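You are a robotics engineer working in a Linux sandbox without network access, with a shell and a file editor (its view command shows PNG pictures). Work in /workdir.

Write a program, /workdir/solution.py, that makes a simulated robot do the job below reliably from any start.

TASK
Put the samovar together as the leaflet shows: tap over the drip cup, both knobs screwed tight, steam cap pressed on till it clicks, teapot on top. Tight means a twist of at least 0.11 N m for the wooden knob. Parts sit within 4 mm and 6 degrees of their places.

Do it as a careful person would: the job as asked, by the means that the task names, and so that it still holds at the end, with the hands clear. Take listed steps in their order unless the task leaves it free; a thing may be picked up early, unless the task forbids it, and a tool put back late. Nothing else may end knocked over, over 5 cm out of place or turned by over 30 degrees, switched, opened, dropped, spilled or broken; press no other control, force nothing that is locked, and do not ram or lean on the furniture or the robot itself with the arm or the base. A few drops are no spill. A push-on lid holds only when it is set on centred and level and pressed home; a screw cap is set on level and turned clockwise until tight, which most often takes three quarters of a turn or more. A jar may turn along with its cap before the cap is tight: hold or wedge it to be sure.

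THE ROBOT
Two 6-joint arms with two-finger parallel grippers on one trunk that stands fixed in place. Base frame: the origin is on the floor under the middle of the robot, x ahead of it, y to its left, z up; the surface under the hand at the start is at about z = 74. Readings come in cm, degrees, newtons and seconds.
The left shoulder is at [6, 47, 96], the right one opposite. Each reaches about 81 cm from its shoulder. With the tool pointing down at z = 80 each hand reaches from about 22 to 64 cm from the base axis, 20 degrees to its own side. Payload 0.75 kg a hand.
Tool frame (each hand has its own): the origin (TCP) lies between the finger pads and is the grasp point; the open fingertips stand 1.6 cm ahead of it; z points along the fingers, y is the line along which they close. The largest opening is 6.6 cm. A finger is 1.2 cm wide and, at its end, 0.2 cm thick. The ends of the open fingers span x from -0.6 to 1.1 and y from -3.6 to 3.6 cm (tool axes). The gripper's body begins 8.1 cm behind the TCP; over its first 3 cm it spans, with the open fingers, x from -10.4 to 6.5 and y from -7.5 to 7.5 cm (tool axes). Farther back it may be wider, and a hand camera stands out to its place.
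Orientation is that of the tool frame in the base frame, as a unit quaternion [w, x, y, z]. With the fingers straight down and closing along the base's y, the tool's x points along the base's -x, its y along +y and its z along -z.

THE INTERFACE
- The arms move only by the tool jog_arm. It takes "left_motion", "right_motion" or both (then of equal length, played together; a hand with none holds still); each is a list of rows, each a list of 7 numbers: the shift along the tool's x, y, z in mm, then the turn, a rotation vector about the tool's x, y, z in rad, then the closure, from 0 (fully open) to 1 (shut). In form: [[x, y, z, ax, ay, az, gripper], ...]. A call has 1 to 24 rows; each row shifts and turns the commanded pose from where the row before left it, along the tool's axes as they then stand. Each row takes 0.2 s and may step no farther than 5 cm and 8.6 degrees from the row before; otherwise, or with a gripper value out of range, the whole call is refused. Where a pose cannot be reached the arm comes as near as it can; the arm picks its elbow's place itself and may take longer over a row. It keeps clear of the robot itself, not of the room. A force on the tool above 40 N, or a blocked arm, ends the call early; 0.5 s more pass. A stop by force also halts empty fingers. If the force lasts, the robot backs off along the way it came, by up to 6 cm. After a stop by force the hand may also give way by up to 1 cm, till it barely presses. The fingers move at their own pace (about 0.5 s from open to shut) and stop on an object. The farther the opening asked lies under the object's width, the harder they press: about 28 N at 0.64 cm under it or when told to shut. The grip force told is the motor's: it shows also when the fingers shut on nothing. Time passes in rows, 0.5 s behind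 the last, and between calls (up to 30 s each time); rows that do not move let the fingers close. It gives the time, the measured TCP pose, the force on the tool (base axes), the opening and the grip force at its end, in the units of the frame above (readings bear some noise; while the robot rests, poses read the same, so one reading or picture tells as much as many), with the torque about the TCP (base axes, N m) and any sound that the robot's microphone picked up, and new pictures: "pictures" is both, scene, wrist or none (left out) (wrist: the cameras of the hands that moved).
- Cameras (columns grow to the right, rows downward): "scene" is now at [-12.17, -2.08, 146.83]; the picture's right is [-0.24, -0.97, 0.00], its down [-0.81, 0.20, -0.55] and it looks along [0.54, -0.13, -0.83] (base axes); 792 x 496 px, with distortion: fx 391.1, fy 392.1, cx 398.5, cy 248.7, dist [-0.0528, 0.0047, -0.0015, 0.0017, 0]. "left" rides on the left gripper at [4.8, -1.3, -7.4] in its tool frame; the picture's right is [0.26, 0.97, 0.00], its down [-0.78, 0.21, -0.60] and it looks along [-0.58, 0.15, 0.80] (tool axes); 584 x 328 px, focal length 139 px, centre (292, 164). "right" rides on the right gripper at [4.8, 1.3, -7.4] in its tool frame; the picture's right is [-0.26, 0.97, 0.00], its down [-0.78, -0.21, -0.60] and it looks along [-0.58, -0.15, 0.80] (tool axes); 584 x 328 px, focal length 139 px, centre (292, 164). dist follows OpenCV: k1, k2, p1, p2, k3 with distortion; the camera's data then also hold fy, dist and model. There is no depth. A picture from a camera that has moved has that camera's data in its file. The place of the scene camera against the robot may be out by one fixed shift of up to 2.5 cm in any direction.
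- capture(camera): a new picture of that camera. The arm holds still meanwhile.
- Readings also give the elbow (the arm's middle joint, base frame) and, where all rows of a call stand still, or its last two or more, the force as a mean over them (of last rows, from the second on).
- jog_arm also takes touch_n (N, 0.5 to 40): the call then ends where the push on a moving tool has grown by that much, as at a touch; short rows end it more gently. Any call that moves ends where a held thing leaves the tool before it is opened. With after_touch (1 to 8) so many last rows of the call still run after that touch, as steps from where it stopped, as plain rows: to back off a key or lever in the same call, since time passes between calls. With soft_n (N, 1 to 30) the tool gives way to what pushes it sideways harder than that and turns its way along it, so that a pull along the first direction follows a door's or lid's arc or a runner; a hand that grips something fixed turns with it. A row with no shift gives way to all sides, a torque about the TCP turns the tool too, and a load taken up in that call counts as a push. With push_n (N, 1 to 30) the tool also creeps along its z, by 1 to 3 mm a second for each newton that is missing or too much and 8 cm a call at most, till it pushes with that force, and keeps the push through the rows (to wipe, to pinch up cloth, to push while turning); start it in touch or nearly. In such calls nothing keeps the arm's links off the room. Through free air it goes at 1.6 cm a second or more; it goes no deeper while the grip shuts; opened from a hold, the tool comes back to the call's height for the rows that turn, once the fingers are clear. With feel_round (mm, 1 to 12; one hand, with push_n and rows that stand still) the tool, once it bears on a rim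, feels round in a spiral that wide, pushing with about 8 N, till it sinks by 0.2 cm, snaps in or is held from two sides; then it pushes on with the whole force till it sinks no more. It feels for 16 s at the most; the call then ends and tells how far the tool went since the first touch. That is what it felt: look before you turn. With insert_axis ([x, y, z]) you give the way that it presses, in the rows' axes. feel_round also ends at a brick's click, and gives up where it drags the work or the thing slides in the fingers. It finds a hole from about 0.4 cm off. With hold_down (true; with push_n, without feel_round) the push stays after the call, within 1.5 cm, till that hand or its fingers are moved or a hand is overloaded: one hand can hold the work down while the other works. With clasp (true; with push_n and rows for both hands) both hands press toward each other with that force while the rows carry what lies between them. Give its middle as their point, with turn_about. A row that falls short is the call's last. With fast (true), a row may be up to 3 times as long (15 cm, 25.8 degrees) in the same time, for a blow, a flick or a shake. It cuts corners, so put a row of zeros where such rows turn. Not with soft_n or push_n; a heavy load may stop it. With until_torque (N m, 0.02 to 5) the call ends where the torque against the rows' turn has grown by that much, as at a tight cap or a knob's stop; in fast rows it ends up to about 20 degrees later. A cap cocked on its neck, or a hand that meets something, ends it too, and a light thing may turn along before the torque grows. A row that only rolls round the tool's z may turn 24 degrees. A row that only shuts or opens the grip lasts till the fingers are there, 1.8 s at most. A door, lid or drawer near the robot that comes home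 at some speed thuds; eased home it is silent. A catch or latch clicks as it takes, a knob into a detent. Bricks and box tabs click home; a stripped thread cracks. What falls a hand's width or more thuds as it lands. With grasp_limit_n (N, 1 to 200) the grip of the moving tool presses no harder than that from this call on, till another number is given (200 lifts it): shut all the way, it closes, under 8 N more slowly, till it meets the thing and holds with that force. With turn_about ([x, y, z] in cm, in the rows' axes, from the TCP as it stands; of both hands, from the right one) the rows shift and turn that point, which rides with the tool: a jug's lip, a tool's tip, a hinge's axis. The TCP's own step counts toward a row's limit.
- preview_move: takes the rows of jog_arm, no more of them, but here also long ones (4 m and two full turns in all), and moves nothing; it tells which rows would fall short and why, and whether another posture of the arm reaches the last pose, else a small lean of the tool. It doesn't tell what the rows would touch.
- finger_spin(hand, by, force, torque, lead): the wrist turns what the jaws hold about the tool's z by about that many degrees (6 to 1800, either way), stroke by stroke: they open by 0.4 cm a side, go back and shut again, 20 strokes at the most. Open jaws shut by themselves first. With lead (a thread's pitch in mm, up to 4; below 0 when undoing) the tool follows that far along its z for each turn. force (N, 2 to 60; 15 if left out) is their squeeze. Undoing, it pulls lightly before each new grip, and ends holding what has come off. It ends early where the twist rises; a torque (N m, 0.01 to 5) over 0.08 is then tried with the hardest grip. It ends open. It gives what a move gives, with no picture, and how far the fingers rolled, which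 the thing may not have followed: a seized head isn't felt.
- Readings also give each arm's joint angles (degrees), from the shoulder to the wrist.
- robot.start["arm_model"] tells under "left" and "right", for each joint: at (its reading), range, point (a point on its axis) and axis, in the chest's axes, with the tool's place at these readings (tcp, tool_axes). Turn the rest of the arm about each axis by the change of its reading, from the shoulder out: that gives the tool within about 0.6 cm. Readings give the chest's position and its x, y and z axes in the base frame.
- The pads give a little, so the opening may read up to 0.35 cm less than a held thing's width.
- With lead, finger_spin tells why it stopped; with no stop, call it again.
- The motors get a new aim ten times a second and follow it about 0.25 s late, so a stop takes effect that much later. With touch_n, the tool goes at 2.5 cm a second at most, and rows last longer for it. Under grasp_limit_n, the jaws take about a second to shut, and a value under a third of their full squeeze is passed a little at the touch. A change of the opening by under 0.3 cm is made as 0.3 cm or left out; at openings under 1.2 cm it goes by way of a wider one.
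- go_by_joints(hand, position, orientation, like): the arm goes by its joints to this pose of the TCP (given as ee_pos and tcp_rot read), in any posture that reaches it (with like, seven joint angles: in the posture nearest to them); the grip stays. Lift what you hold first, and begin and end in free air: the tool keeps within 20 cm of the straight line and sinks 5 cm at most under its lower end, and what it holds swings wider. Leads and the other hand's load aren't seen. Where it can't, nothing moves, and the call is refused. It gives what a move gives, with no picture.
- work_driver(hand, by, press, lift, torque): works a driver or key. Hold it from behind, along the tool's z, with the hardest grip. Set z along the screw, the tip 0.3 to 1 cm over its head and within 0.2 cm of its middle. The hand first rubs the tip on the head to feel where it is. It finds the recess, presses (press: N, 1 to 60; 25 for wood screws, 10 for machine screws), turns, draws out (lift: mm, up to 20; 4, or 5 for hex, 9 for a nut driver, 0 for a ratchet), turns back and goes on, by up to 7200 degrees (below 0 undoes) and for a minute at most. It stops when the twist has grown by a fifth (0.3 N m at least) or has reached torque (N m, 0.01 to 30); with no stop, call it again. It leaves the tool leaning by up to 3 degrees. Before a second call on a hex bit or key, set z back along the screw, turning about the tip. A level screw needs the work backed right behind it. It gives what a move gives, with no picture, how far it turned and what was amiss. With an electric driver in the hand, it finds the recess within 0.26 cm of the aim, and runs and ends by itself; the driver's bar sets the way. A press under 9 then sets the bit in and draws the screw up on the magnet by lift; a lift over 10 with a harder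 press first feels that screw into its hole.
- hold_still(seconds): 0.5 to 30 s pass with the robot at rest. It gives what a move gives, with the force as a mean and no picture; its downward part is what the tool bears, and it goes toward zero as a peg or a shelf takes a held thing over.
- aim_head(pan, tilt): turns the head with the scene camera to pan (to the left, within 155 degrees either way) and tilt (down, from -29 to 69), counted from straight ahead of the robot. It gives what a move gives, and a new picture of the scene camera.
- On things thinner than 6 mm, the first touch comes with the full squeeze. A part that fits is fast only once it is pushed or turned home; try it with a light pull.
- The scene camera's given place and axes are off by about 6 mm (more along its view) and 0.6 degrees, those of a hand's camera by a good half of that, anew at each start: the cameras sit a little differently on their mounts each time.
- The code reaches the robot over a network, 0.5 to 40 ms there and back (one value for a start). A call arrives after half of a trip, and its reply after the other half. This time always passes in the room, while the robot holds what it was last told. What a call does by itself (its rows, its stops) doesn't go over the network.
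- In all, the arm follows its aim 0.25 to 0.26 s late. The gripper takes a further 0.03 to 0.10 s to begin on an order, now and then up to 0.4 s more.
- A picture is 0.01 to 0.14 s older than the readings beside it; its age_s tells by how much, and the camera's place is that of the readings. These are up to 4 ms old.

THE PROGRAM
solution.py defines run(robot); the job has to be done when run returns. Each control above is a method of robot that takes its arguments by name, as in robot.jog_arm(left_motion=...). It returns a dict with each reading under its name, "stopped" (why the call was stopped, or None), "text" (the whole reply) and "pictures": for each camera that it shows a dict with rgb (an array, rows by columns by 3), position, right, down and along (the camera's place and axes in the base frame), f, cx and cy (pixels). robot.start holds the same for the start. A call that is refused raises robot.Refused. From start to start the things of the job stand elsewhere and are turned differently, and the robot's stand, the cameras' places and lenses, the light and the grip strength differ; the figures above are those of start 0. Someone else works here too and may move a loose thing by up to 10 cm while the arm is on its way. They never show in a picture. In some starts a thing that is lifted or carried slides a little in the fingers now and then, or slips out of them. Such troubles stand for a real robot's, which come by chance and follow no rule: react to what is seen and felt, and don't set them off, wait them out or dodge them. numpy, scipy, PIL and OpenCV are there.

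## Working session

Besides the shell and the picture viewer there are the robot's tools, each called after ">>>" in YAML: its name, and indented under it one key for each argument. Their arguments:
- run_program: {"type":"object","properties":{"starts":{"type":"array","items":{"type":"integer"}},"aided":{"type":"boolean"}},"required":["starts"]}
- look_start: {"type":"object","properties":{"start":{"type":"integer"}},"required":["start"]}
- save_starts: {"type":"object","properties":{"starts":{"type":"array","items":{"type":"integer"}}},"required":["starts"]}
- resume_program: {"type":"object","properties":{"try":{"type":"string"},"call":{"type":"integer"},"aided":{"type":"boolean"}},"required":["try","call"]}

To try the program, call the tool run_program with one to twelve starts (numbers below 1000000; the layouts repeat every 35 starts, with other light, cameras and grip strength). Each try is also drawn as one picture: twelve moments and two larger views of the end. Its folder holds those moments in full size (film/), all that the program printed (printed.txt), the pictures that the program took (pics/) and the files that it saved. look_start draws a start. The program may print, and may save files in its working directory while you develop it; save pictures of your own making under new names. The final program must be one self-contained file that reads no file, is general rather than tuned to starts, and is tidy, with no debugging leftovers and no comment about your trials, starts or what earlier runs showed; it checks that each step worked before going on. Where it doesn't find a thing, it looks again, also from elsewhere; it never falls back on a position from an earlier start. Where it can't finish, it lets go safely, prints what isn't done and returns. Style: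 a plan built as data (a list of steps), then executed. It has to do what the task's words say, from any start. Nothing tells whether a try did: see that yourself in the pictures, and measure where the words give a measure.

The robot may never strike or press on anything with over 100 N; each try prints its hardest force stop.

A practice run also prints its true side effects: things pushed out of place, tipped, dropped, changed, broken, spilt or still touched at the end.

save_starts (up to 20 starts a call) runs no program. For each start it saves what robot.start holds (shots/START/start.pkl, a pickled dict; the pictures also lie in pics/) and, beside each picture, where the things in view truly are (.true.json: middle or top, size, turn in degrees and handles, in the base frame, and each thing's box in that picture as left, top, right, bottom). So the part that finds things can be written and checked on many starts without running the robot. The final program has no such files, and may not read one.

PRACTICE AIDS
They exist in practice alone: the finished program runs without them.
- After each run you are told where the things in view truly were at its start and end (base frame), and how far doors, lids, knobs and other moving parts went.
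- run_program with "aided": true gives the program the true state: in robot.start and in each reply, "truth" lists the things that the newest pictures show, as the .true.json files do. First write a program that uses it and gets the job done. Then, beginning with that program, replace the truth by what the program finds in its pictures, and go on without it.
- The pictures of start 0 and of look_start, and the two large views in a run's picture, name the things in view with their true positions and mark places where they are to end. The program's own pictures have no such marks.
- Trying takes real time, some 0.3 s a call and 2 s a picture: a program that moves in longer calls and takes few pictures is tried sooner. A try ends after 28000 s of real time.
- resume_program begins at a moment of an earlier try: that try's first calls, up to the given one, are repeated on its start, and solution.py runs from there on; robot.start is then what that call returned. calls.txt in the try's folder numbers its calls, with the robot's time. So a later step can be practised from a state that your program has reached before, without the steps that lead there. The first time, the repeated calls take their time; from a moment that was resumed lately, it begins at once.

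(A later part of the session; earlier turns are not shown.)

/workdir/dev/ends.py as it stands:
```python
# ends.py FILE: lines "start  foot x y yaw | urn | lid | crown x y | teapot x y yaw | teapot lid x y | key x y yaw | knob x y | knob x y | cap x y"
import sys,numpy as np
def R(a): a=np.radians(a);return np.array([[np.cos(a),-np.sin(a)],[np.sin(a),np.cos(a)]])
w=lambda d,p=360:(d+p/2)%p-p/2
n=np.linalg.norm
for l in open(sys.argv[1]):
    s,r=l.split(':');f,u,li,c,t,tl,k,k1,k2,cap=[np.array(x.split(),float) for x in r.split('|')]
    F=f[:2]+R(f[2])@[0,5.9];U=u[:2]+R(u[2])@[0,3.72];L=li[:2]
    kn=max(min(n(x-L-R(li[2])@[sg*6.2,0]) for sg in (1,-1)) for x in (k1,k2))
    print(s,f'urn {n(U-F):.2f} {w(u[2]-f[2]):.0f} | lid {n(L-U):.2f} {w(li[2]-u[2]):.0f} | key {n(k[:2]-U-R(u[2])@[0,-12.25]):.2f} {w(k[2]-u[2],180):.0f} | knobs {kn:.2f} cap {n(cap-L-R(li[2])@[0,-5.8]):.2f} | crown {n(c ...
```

```bash
cd /workdir/dev; cat > e078.txt <<'E'
441: 29.0 9.5 -145|30.4 7.8 -146|32.4 4.8 -145|32.5 4.7|32.5 4.7 -146|32.6 4.8|25.6 14.8 35|27.3 1.3|37.5 8.3|29.1 9.5
442: 31.1 1.6 -91|33.2 1.6 -91|37.0 1.7 -90|37.0 1.5|37.1 1.7 -91|37.1 1.7|24.7 1.7 89|37.0 7.9|36.9 -4.5|31.2 1.7
443: 31.3 0.6 -91|33.4 0.4 -91|37.1 0.5 -91|37.0 0.3|37.2 0.2 -92|37.2 0.3|24.9 0.6 89|37.2 6.7|37.0 -5.7|31.3 0.6
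444: 33.6 1.9 64|31.7 2.8 63|28.4 4.3 65|28.4 4.4|28.4 4.3 64|28.5 4.3|39.3 -1.0 63|25.7 -1.3|31.0 9.9|33.6 1.8
445: 31.1 1.7 -90|33.3 1.8 -90|37.0 1.9 -90|37.1 1.9|37.2 1.7 -91|37.3 1.7|24.9 1.8 -90|37.0 -4.3|37.0 8.1|31.2 1.9
E
python3 ends.py e078.txt
```

```text
441 urn 0.11 -1 | lid 0.12 1 | key 0.08 1 | knobs 0.06 cap 0.06 | crown 0.14 | pot 0.00 0 | potlid 0.14
442 urn 0.09 0 | lid 0.18 1 | key 0.06 0 | knobs 0.10 cap 0.00 | crown 0.20 | pot 0.22 0 | potlid 0.00
443 urn 0.18 0 | lid 0.17 0 | key 0.06 0 | knobs 0.01 cap 0.00 | crown 0.22 | pot 0.22 -1 | potlid 0.10
444 urn 0.09 -1 | lid 0.19 2 | key 0.07 0 | knobs 0.08 cap 0.07 | crown 0.10 | pot 0.10 1 | potlid 0.10
445 urn 0.10 0 | lid 0.10 0 | key 0.13 0 | knobs 0.00 cap 0.00 | crown 0.10 | pot 0.22 -1 | potlid 0.10
```

>>> run_program:
  starts: [446,447,448,449,450]

```text
start 446: the program ran to its end; ended at 1307 s after 889 calls; force stops 0; side effects: none; picture: runs/079_start446/film.png
truly, at the start (base frame, cm): samovar foot middle [42.0, 8.9, 77.1], turned -95.0 degrees; ash pan middle [26.5, -5.4, 75.0], turned 6.0 degrees; iron grate middle [34.6, -13.7, 75.4], turned 2.0 degrees; samovar urn middle [52.8, 33.6, 82.9], turned -93.0 degrees; ring lid middle [53.6, -8.9, 75.7], turned -96.0 degrees; samovar crown middle [50.4, -27.5, 76.2], turned 165.0 degrees; small teapot middle [35.8, -37.9, 77.9], turned -77.0 degrees; small teapot lid middle [35.8, -24.8, 75.6], turned 4.0 degrees; tap key middle [29.4, 50.5, 77.1], turned -158.0 degrees; wooden knob middle [44.2, 52.1, 75.2], turned 149.0 degrees; wooden knob middle [24.5, 6.1, 75.2], turned 37.0 degrees; steam cap middle [25.9, 14.4, 75.0], turned 35.0 degrees; key block middle [30.0, 41.0, 75.1], turned -90.0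 degrees
truly, at the end (base frame, cm): samovar foot middle [29.8, 5.5, 77.1], turned -111.0 degrees; samovar urn middle [31.8, 4.8, 88.3], turned -111.0 degrees; ring lid middle [35.2, 3.4, 93.5], turned -111.0 degrees; samovar crown middle [35.3, 3.5, 97.4], turned 111.0 degrees; small teapot middle [35.5, 3.4, 102.3], turned -112.0 degrees; small teapot lid middle [35.5, 3.5, 107.2], turned -79.0 degrees; tap key middle [23.8, 7.9, 86.7], turned 69.0 degrees; wooden knob middle [37.4, 9.2, 94.6], turned -151.0 degrees; wooden knob middle [33.0, -2.3, 94.6], turned 89.0 degrees; steam cap middle [29.8, 5.5, 93.9], turned 119.0 degrees; key block middle [30.0, 41.0, 75.1], turned -90.0 degrees
The samovar is put together.

start 447: the program ran to its end; ended at 1311 s after 874 calls; force stops 0; side effects: none; picture: runs/079_start447/film.png
truly, at the start (base frame, cm): samovar foot middle [49.0, 10.6, 77.1], turned -89.0 degrees; ash pan middle [29.9, 12.4, 75.0], turned 132.0 degrees; iron grate middle [36.6, -10.0, 75.4], turned 8.0 degrees; samovar urn middle [52.8, 38.4, 82.9], turned 0.0 degrees; ring lid middle [51.7, -7.6, 75.7], turned 12.0 degrees; samovar crown middle [59.5, -33.5, 76.2], turned 42.0 degrees; small teapot middle [40.4, -34.1, 77.9], turned -33.0 degrees; small teapot lid middle [30.6, -20.5, 75.6], turned 87.0 degrees; tap key middle [32.0, 56.4, 77.1], turned -10.0 degrees; wooden knob middle [29.2, 49.6, 75.2], turned -92.0 degrees; wooden knob middle [35.9, 22.0, 75.2], turned 138.0 degrees; steam cap middle [42.8, -22.4, 75.0], turned 116.0 degrees; key block middle [35.0, 46.0, 75.1], turned -90.0 degrees
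truly, at the end (base frame, cm): samovar foot middle [32.3, 1.0, 77.1], turned -90.0 degrees; samovar urn middle [34.4, 1.0, 88.3], turned -90.0 degrees; ring lid middle [38.0, 1.1, 93.5], turned -90.0 degrees; samovar crown middle [38.1, 0.9, 97.4], turned 114.0 degrees; small teapot middle [38.2, 1.0, 102.3], turned -90.0 degrees; small teapot lid middle [38.0, 1.0, 107.2], turned -3.0 degrees; tap key middle [25.9, 1.1, 86.7], turned -90.0 degrees; wooden knob middle [38.0, 7.3, 94.6], turned -126.0 degrees; wooden knob middle [38.0, -5.1, 94.6], turned 74.0 degrees; steam cap middle [32.2, 1.1, 93.9], turned -62.0 degrees; key block middle [35.0, 46.0, 75.1], turned -90.0 degrees
The samovar is put together.

start 448: the program ran to its end; ended at 1300 s after 835 calls; force stops 0; side effects: none; picture: runs/079_start448/film.png
truly, at the start (base frame, cm): samovar foot middle [53.5, 5.8, 77.1], turned -121.0 degrees; ash pan middle [38.6, -20.2, 75.0], turned -144.0 degrees; iron grate middle [29.7, -14.5, 75.4], turned -95.0 degrees; samovar urn middle [52.5, 36.6, 82.9], turned 77.0 degrees; ring lid middle [53.8, -16.2, 75.7], turned -179.0 degrees; samovar crown middle [51.4, -31.9, 76.2], turned 167.0 degrees; small teapot middle [38.9, -35.7, 77.9], turned 81.0 degrees; small teapot lid middle [26.1, -29.2, 75.6], turned 62.0 degrees; tap key middle [34.4, 38.6, 77.1], turned -8.0 degrees; wooden knob middle [36.6, -2.9, 75.2], turned 17.0 degrees; wooden knob middle [32.5, 14.2, 75.2], turned 62.0 degrees; steam cap middle [27.5, -41.0, 75.0], turned 180.0 degrees; key block middle [30.0, 36.0, 75.1], turned -90.0 degrees
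truly, at the end (base frame, cm): samovar foot middle [31.3, 7.0, 77.1], turned -119.0 degrees; samovar urn middle [33.1, 5.8, 88.3], turned -120.0 degrees; ring lid middle [36.4, 3.9, 93.5], turned -119.0 degrees; samovar crown middle [36.4, 4.0, 97.4], turned -79.0 degrees; small teapot middle [36.4, 4.1, 102.3], turned -120.0 degrees; small teapot lid middle [36.4, 4.0, 107.2], turned -74.0 degrees; tap key middle [25.7, 10.0, 86.7], turned 62.0 degrees; wooden knob middle [33.4, -1.6, 94.6], turned -6.0 degrees; wooden knob middle [39.4, 9.3, 94.6], turned -115.0 degrees; steam cap middle [31.3, 6.7, 93.9], turned 105.0 degrees; key block middle [30.0, 36.0, 75.1], turned -90.0 degrees
The samovar is put together.

start 449: the program ran to its end; ended at 1484 s after 1024 calls; force stops 0; side effects: none; picture: runs/079_start449/film.png
truly, at the start (base frame, cm): samovar foot middle [52.5, 2.1, 77.1], turned 91.0 degrees; ash pan middle [23.0, 6.0, 75.0], turned -118.0 degrees; iron grate middle [31.9, -4.0, 75.4], turned 104.0 degrees; samovar urn middle [60.0, 27.5, 82.9], turned 156.0 degrees; ring lid middle [37.1, -21.2, 75.7], turned -93.0 degrees; samovar crown middle [53.3, -34.9, 76.2], turned -109.0 degrees; small teapot middle [38.3, -47.7, 77.9], turned 75.0 degrees; small teapot lid middle [21.5, -18.5, 75.6], turned -102.0 degrees; tap key middle [30.9, 34.2, 77.1], turned 82.0 degrees; wooden knob middle [29.8, 23.3, 75.2], turned -165.0 degrees; wooden knob middle [31.5, 8.0, 75.2], turned -140.0 degrees; steam cap middle [28.7, -32.6, 75.0], turned -15.0 degrees; key block middle [25.0, 36.0, 75.1], turned -90.0 degrees; leaflet middle [71.2, -26.9, 87.3], turned -88.0 degrees
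truly, at the end (base frame, cm): samovar foot middle [39.9, 3.2, 77.1], turned 121.0 degrees; samovar urn middle [38.1, 2.1, 88.3], turned 122.0 degrees; ring lid middle [35.0, 0.1, 93.5], turned 120.0 degrees; samovar crown middle [34.9, 0.1, 97.4], turned -106.0 degrees; small teapot middle [34.8, 0.1, 102.3], turned 121.0 degrees; small teapot lid middle [34.9, 0.0, 107.2], turned -176.0 degrees; tap key middle [45.3, 6.6, 86.7], turned -60.0 degrees; wooden knob middle [31.9, 5.5, 94.6], turned -41.0 degrees; wooden knob middle [38.1, -5.3, 94.6], turned 85.0 degrees; steam cap middle [40.0, 3.0, 93.9], turned -103.0 degrees; key block middle [25.0, 36.0, 75.1], turned -90.0 degrees
steam cap: the steam cap does not click
The samovar is put together.

start 450: the program ran to its end; ended at 1257 s after 815 calls; force stops 0; side effects: none; picture: runs/079_start450/film.png
truly, at the start (base frame, cm): samovar foot middle [48.7, 2.2, 77.1], turned -99.0 degrees; ash pan middle [35.6, -32.0, 75.0], turned 86.0 degrees; iron grate middle [37.9, -20.3, 75.4], turned -110.0 degrees; samovar urn middle [57.2, 30.0, 82.9], turned 154.0 degrees; ring lid middle [53.8, -22.1, 75.7], turned -97.0 degrees; samovar crown middle [54.7, -42.2, 76.2], turned 65.0 degrees; small teapot middle [30.8, -47.1, 77.9], turned -88.0 degrees; small teapot lid middle [28.9, -9.5, 75.6], turned 58.0 degrees; tap key middle [35.9, 20.2, 77.1], turned -89.0 degrees; wooden knob middle [29.2, 22.1, 75.2], turned -95.0 degrees; wooden knob middle [30.8, 1.3, 75.2], turned 108.0 degrees; steam cap middle [38.6, -13.1, 75.0], turned 33.0 degrees; key block middle [30.0, 36.0, 75.1], turned -90.0 degrees; leaflet middle [77.6, -29.8, 87.3], turned -80.0 degrees
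truly, at the end (base frame, cm): samovar foot middle [30.0, 9.7, 77.1], turned -127.0 degrees; samovar urn middle [31.7, 8.3, 88.3], turned -125.0 degrees; ring lid middle [34.6, 6.1, 93.5], turned -126.0 degrees; samovar crown middle [34.6, 6.2, 97.4], turned 46.0 degrees; small teapot middle [34.7, 6.2, 102.3], turned -126.0 degrees; small teapot lid middle [34.7, 6.2, 107.2], turned 8.0 degrees; tap key middle [24.6, 13.2, 86.7], turned 53.0 degrees; wooden knob middle [30.9, 1.1, 94.6], turned -148.0 degrees; wooden knob middle [38.3, 11.1, 94.6], turned -161.0 degrees; steam cap middle [29.9, 9.6, 93.9], turned -79.0 degrees; key block middle [30.0, 36.0, 75.1], turned -90.0 degrees
urn: the urn has moved
The samovar is put together.
```

```bash
cd /workdir/dev; cat > e079.txt <<'E'
446: 29.8 5.5 -111|31.8 4.8 -111|35.2 3.4 -111|35.3 3.5|35.5 3.4 -112|35.5 3.5|23.8 7.9 69|37.4 9.2|33.0 -2.3|29.8 5.5
447: 32.3 1.0 -90|34.4 1.0 -90|38.0 1.1 -90|38.1 0.9|38.2 1.0 -90|38.0 1.0|25.9 1.1 -90|38.0 7.3|38.0 -5.1|32.2 1.1
448: 31.3 7.0 -119|33.1 5.8 -120|36.4 3.9 -119|36.4 4.0|36.4 4.1 -120|36.4 4.0|25.7 10.0 62|33.4 -1.6|39.4 9.3|31.3 6.7
449: 39.9 3.2 121|38.1 2.1 122|35.0 0.1 120|34.9 0.1|34.8 0.1 121|34.9 0.0|45.3 6.6 -60|31.9 5.5|38.1 -5.3|40.0 3.0
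450: 30.0 9.7 -127|31.7 8.3 -125|34.6 6.1 -126|34.6 6.2|34.7 6.2 -126|34.7 6.2|24.6 13.2 53|30.9 1.1|38.3 11.1|29.9 9.6
E
python3 ends.py e079.txt; cmp final_v3.py ../solution.py && echo "solution = final_v3"; for d in ../runs/078_* ../runs/079_*; do echo "== $d"; cat $d/printed.txt; done; grep -ci click ../runs/079_start449/calls.txt; grep -n "click" ../solution.py
```

```text
446 urn 0.09 0 | lid 0.10 0 | key 0.06 0 | knobs 0.09 cap 0.03 | crown 0.14 | pot 0.22 -1 | potlid 0.10
447 urn 0.08 0 | lid 0.16 0 | key 0.10 0 | knobs 0.00 cap 0.00 | crown 0.22 | pot 0.14 0 | potlid 0.20
448 urn 0.24 -1 | lid 0.09 1 | key 0.07 2 | knobs 0.08 cap 0.03 | crown 0.10 | pot 0.10 0 | potlid 0.10
449 urn 0.11 1 | lid 0.06 -2 | key 0.04 -2 | knobs 0.03 cap 0.02 | crown 0.10 | pot 0.10 -1 | potlid 0.14
450 urn 0.04 2 | lid 0.16 -1 | key 0.11 -2 | knobs 0.06 cap 0.09 | crown 0.10 | pot 0.10 -1 | potlid 0.00
solution = final_v3
== ../runs/078_start441
The samovar is put together.
== ../runs/078_start442
teapot: the right arm was stopped: stopped in row 5 (right hand): the held thing left the tool; the commanded pose is now the measured one
The samovar is put together.
== ../runs/078_start443
urn: the urn has moved
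The samovar is put together.
== ../runs/078_start444
first knob: the first knob does not show where it was
The samovar is put together.
== ../runs/078_start445
foot: the first knob has moved
ring lid: the right arm was stopped: stopped in row 5 (right hand): the held thing left the tool; the commanded pose is now the measured one
The samovar is put together.
== ../runs/079_start446
The samovar is put together.
== ../runs/079_start447
The samovar is put together.
== ../runs/079_start448
The samovar is put together.
== ../runs/079_start449
steam cap: the steam cap does not click
The samovar is put together.
== ../runs/079_start450
urn: the urn has moved
The samovar is put together.
0
1366:        self.snaps += any(sound in (self.reply.get('heard') or '') for sound in ('snap', 'click'))
2414:            raise Trouble(f'the {name} does not click')
```

View /workdir/runs/079_start449/film.png

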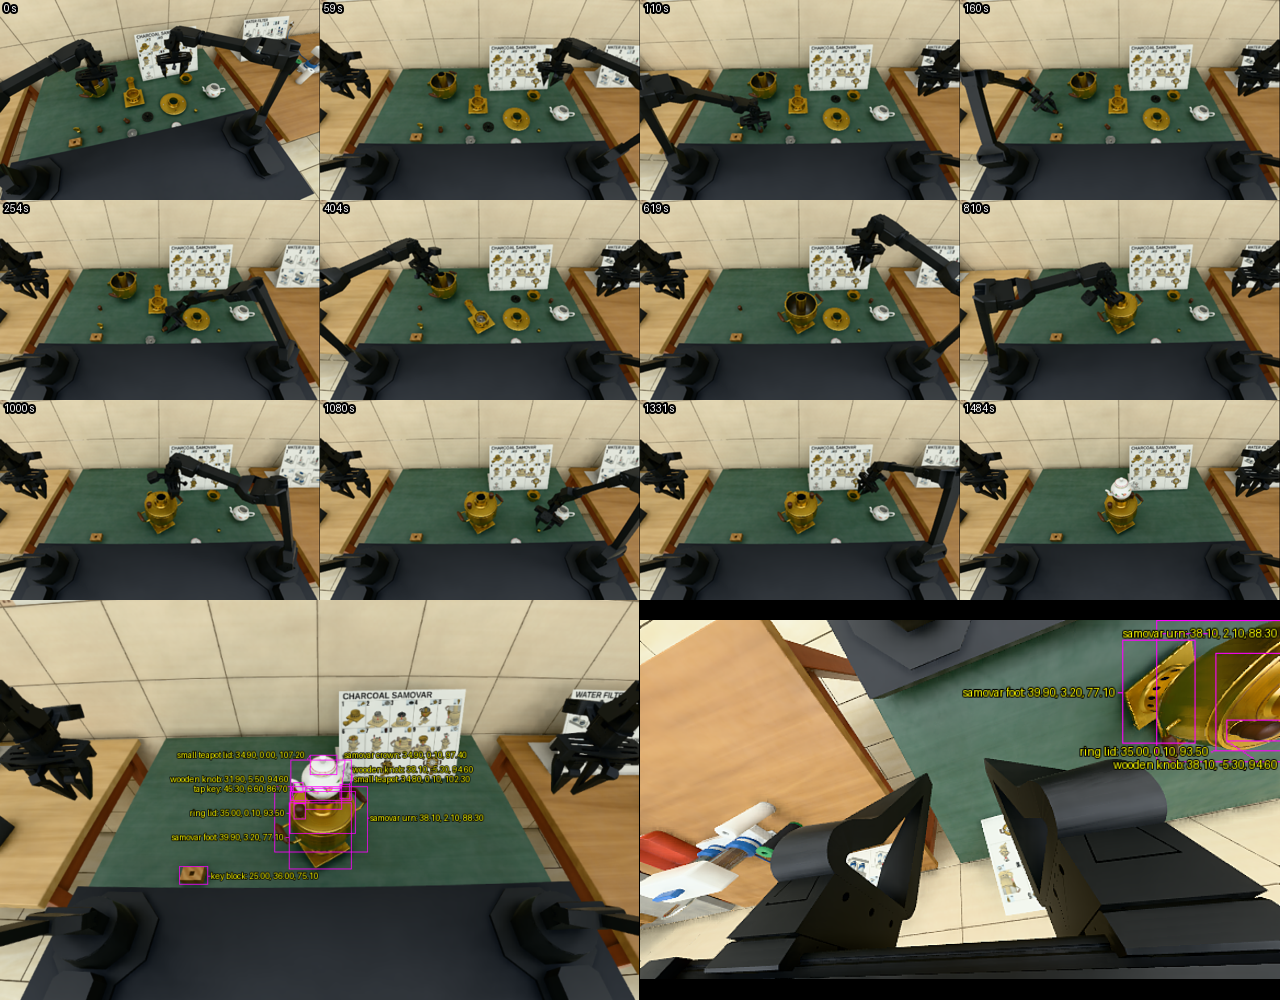

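```bash
cd /workdir; sed -n 2385,2425p solution.py; echo ...; sed -n '/^PLAN\|^STEPS/,+20p' solution.py | head -40; echo ...; tail -75 solution.py; grep -n -i "start [0-9]\|trial\|debug\|truth\|[^e]open(" solution.py
```

```text
            self.arms[leg.hand].glide(raised(self.seat(name) @ leg.grip, leg.grips.rise))
        return leg.hand

    def press(self, name, hand):
        """Push a cap down with the tips of the shut fingers, harder and harder, till a snap is heard.

        The push would tip the urn, so the hand leans toward its middle as the push grows.
        """
        arm, snaps = self.arms[hand], self.snaps
        self.look(hand)
        arm.set_fingers(0)
        tip = np.array([.18 - np.clip(3 * arm.tool[2, 0], -.5, .5), 0, 1.6])
        top = self.seat(name)[:3, 3] + Z * (PARTS[name].shape.height + UNPRESSED)
        start = arm.before_dip(shift(top - apply(arm.tool, tip[None])[0]) @ arm.tool, .62)
        arm.glide(start)
        arm.settle(start, tip, .1, .2)
        arm.dip(1.5, resistance=4)
        touching, place, leaning = arm.joints, arm.tool[:3, 3], 0
        inward = unit((self.belief.pose('urn')[:3, 3] - top) * [1, 1, 0])
        toward = inv(jacobian(chain(hand, touching)))[:, :3] @ inward
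        for push in np.arange(8, 1.6 * HARDEST_PRESS, 2):
            if self.snaps == snaps and arm.upthrust < HARDEST_PRESS and apply(arm.tool, tip[None])[0, 2] > top[2] - .8:
                leaning += .5 * (place - arm.tool[:3, 3]) @ inward
                arm.bear(-push, touching + toward * (leaning + LEAN_PER_PUSH * (push - 8)))
        arm.bear(0, touching)
        arm.glide(raised(arm.tool, 3), free=False)
        arm.set_fingers(PARTS[name].grips[0].opening)
        self.belief.loosen('urn', spread(.05, .02, .2, 2))
        if self.snaps == snaps:
            raise Trouble(f'the {name} does not click')

    def let_go(self, name, leg, onto):
        arm, belief = self.arms[leg.hand], self.belief
        self.held = None
        if belief.parents[name] == leg.hand:
            belief.hang(name, onto)
            belief.loosen(name, spread(.2, .15, 2, 1))
        else:
            belief.pin(name, leg.hand, shift((arm.tool @ inv(leg.grip) - belief.pose(name))[:3, 3]) @ belief.pose(name), HELD_BY)
        if onto is None:
            belief.pin(name, None, leg.goal, ON_TABLE)
...
PLAN = [
    Step('foot', None, (0, 0, 0), 0., 'slide'),
    Step('ash pan', 'foot', (0, 0, 2.2), 4., 'rest'),
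    Step('grate', 'foot', (0, 0, 4.4), 1.8, 'rest'),
    Step('urn', 'foot', (0, 0, 5.4), .8, 'rest'),
    Step('tap key', 'urn', (*SOCKET, 4.15), 2.35, 'drop'),
    Step('ring lid', 'urn', (0, 0, 12.4), 5., 'rest', BODY),
    Step('first knob', 'ring lid', (*STUDS[0], 1.), .8, 'screw', BODY),
    Step('second knob', 'ring lid', (*STUDS[1], 1.), .8, 'screw', BODY),
    Step('steam cap', 'ring lid', (*NIPPLE, 1.), .85, 'press', (*BODY, 'tap key')),
    Step('crown', 'ring lid', (0, 0, 3.4), 2., 'rest'),
    Step('teapot', 'crown', (0, 0, 3.19), 1.3, 'centre'),
    Step('teapot lid', 'teapot', (0, 0, 7.3), .6, 'rest', ('teapot', 'teapot lid')),
]
STEPS = {step.part: step for step in PLAN}


# ---------------------------------------------------------------- rig

PARKED = {hand: solve(hand, shift(26, SHOULDERS[hand][1], 109) @ DOWN) for hand in HANDS}
MODEL_ERROR = spread(.035, .05, .3, .3)
...
        return part - .67 * urn * ('urn' in self.done)

    def askew(self, name):
        """By how many degrees a seated part is turned from how it ought to be."""
        turns = PARTS[name].turns
        return 0 if turns == ANY_TURN else min(wrap(self.turned(name) - np.array(turns)), key=abs)

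    def put(self, name):
        """Bring a part to its seat, and set it right there, to within a share of what the task allows. False: it was so."""
        self.reopen(name)
        for count, strictness in enumerate((.5, .5, .65, .8, 1)):
            if not self.seated(name, strictness):
                self.bring(name)
            elif abs(self.askew(name)) > 6 * strictness or name in self.shaken:
                self.slide(name, self.belief.pose(name) @ turn(Z, -self.askew(name)), depth=2)
            else:
                if PARTS[name].turns == ANY_TURN:
                    self.belief.offsets[name] = self.belief.offsets[name] @ turn(Z, -self.turned(name))
                self.done.append(name)
                return count > 0
        raise Trouble(f'the {name} does not sit well')

    def do(self, step):
        if self.missing():
            self.survey()
        if self.foot_astray():
            self.reopen('foot')
        if 'foot' not in self.done:
            self.set_up('foot')
        if step.onto in self.loose():
            self.put(step.onto)
        if step.onto:
            self.put(step.part)
        for _ in range(4):
            if not any([self.put(name) for name in step.disturbs]):
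                return
        raise Trouble('setting one part right keeps turning another')

    def attempt(self, step):
        """Carry out a step, mending what goes wrong on the way. False: it can't be done."""
        for tries in range(TRIES):
            try:
                if tries:
                    self.recover()
                if tries % 3 == 2:
                    self.overlook()
                self.do(step)
                return True
            except (Trouble, LinAlgError) as trouble:
                print(f'{step.part}: {trouble}')
        return False

    def withdraw(self):
        """End with both hands empty and parked; what can't be put aside is lowered till it touches, and let go."""
        for tries in range(TRIES):
            try:
                if self.held and tries > 2:
                    (name, leg), self.held = self.held, None
                    self.arms[leg.hand].dip(self.belief.pose(name)[2, 3] - TABLE)
                self.recover()
                for hand in HANDS:
                    self.park(hand)
                return
            except Trouble as trouble:
                print(f'withdrawing: {trouble}')


def run(robot):
    builder = Builder(robot)
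    for step in PLAN:
        if not builder.attempt(step):
            break
    builder.withdraw()
    undone = builder.loose()
    print('Not done: ' + ', '.join(undone) if undone else 'The samovar is put together.')
317:        """How strongly the picture shows each mark at pixels (mark, trial, 2)."""
351:    trials = np.arange(-reach - .5, reach + .6, .5)
352:    strength = picture.response(pixels[:, None] + normals[:, None] * trials[:, None], normals, tints, blur)
354:    merit = np.where(peak, strength[:, 1:-1], 0) * np.exp(-(trials[1:-1] / reach) ** 2)
357:    offsets = trials[best] + .25 * np.clip((before - after) / np.minimum(before - 2 * top + after, -1e-6), -2, 2)
```

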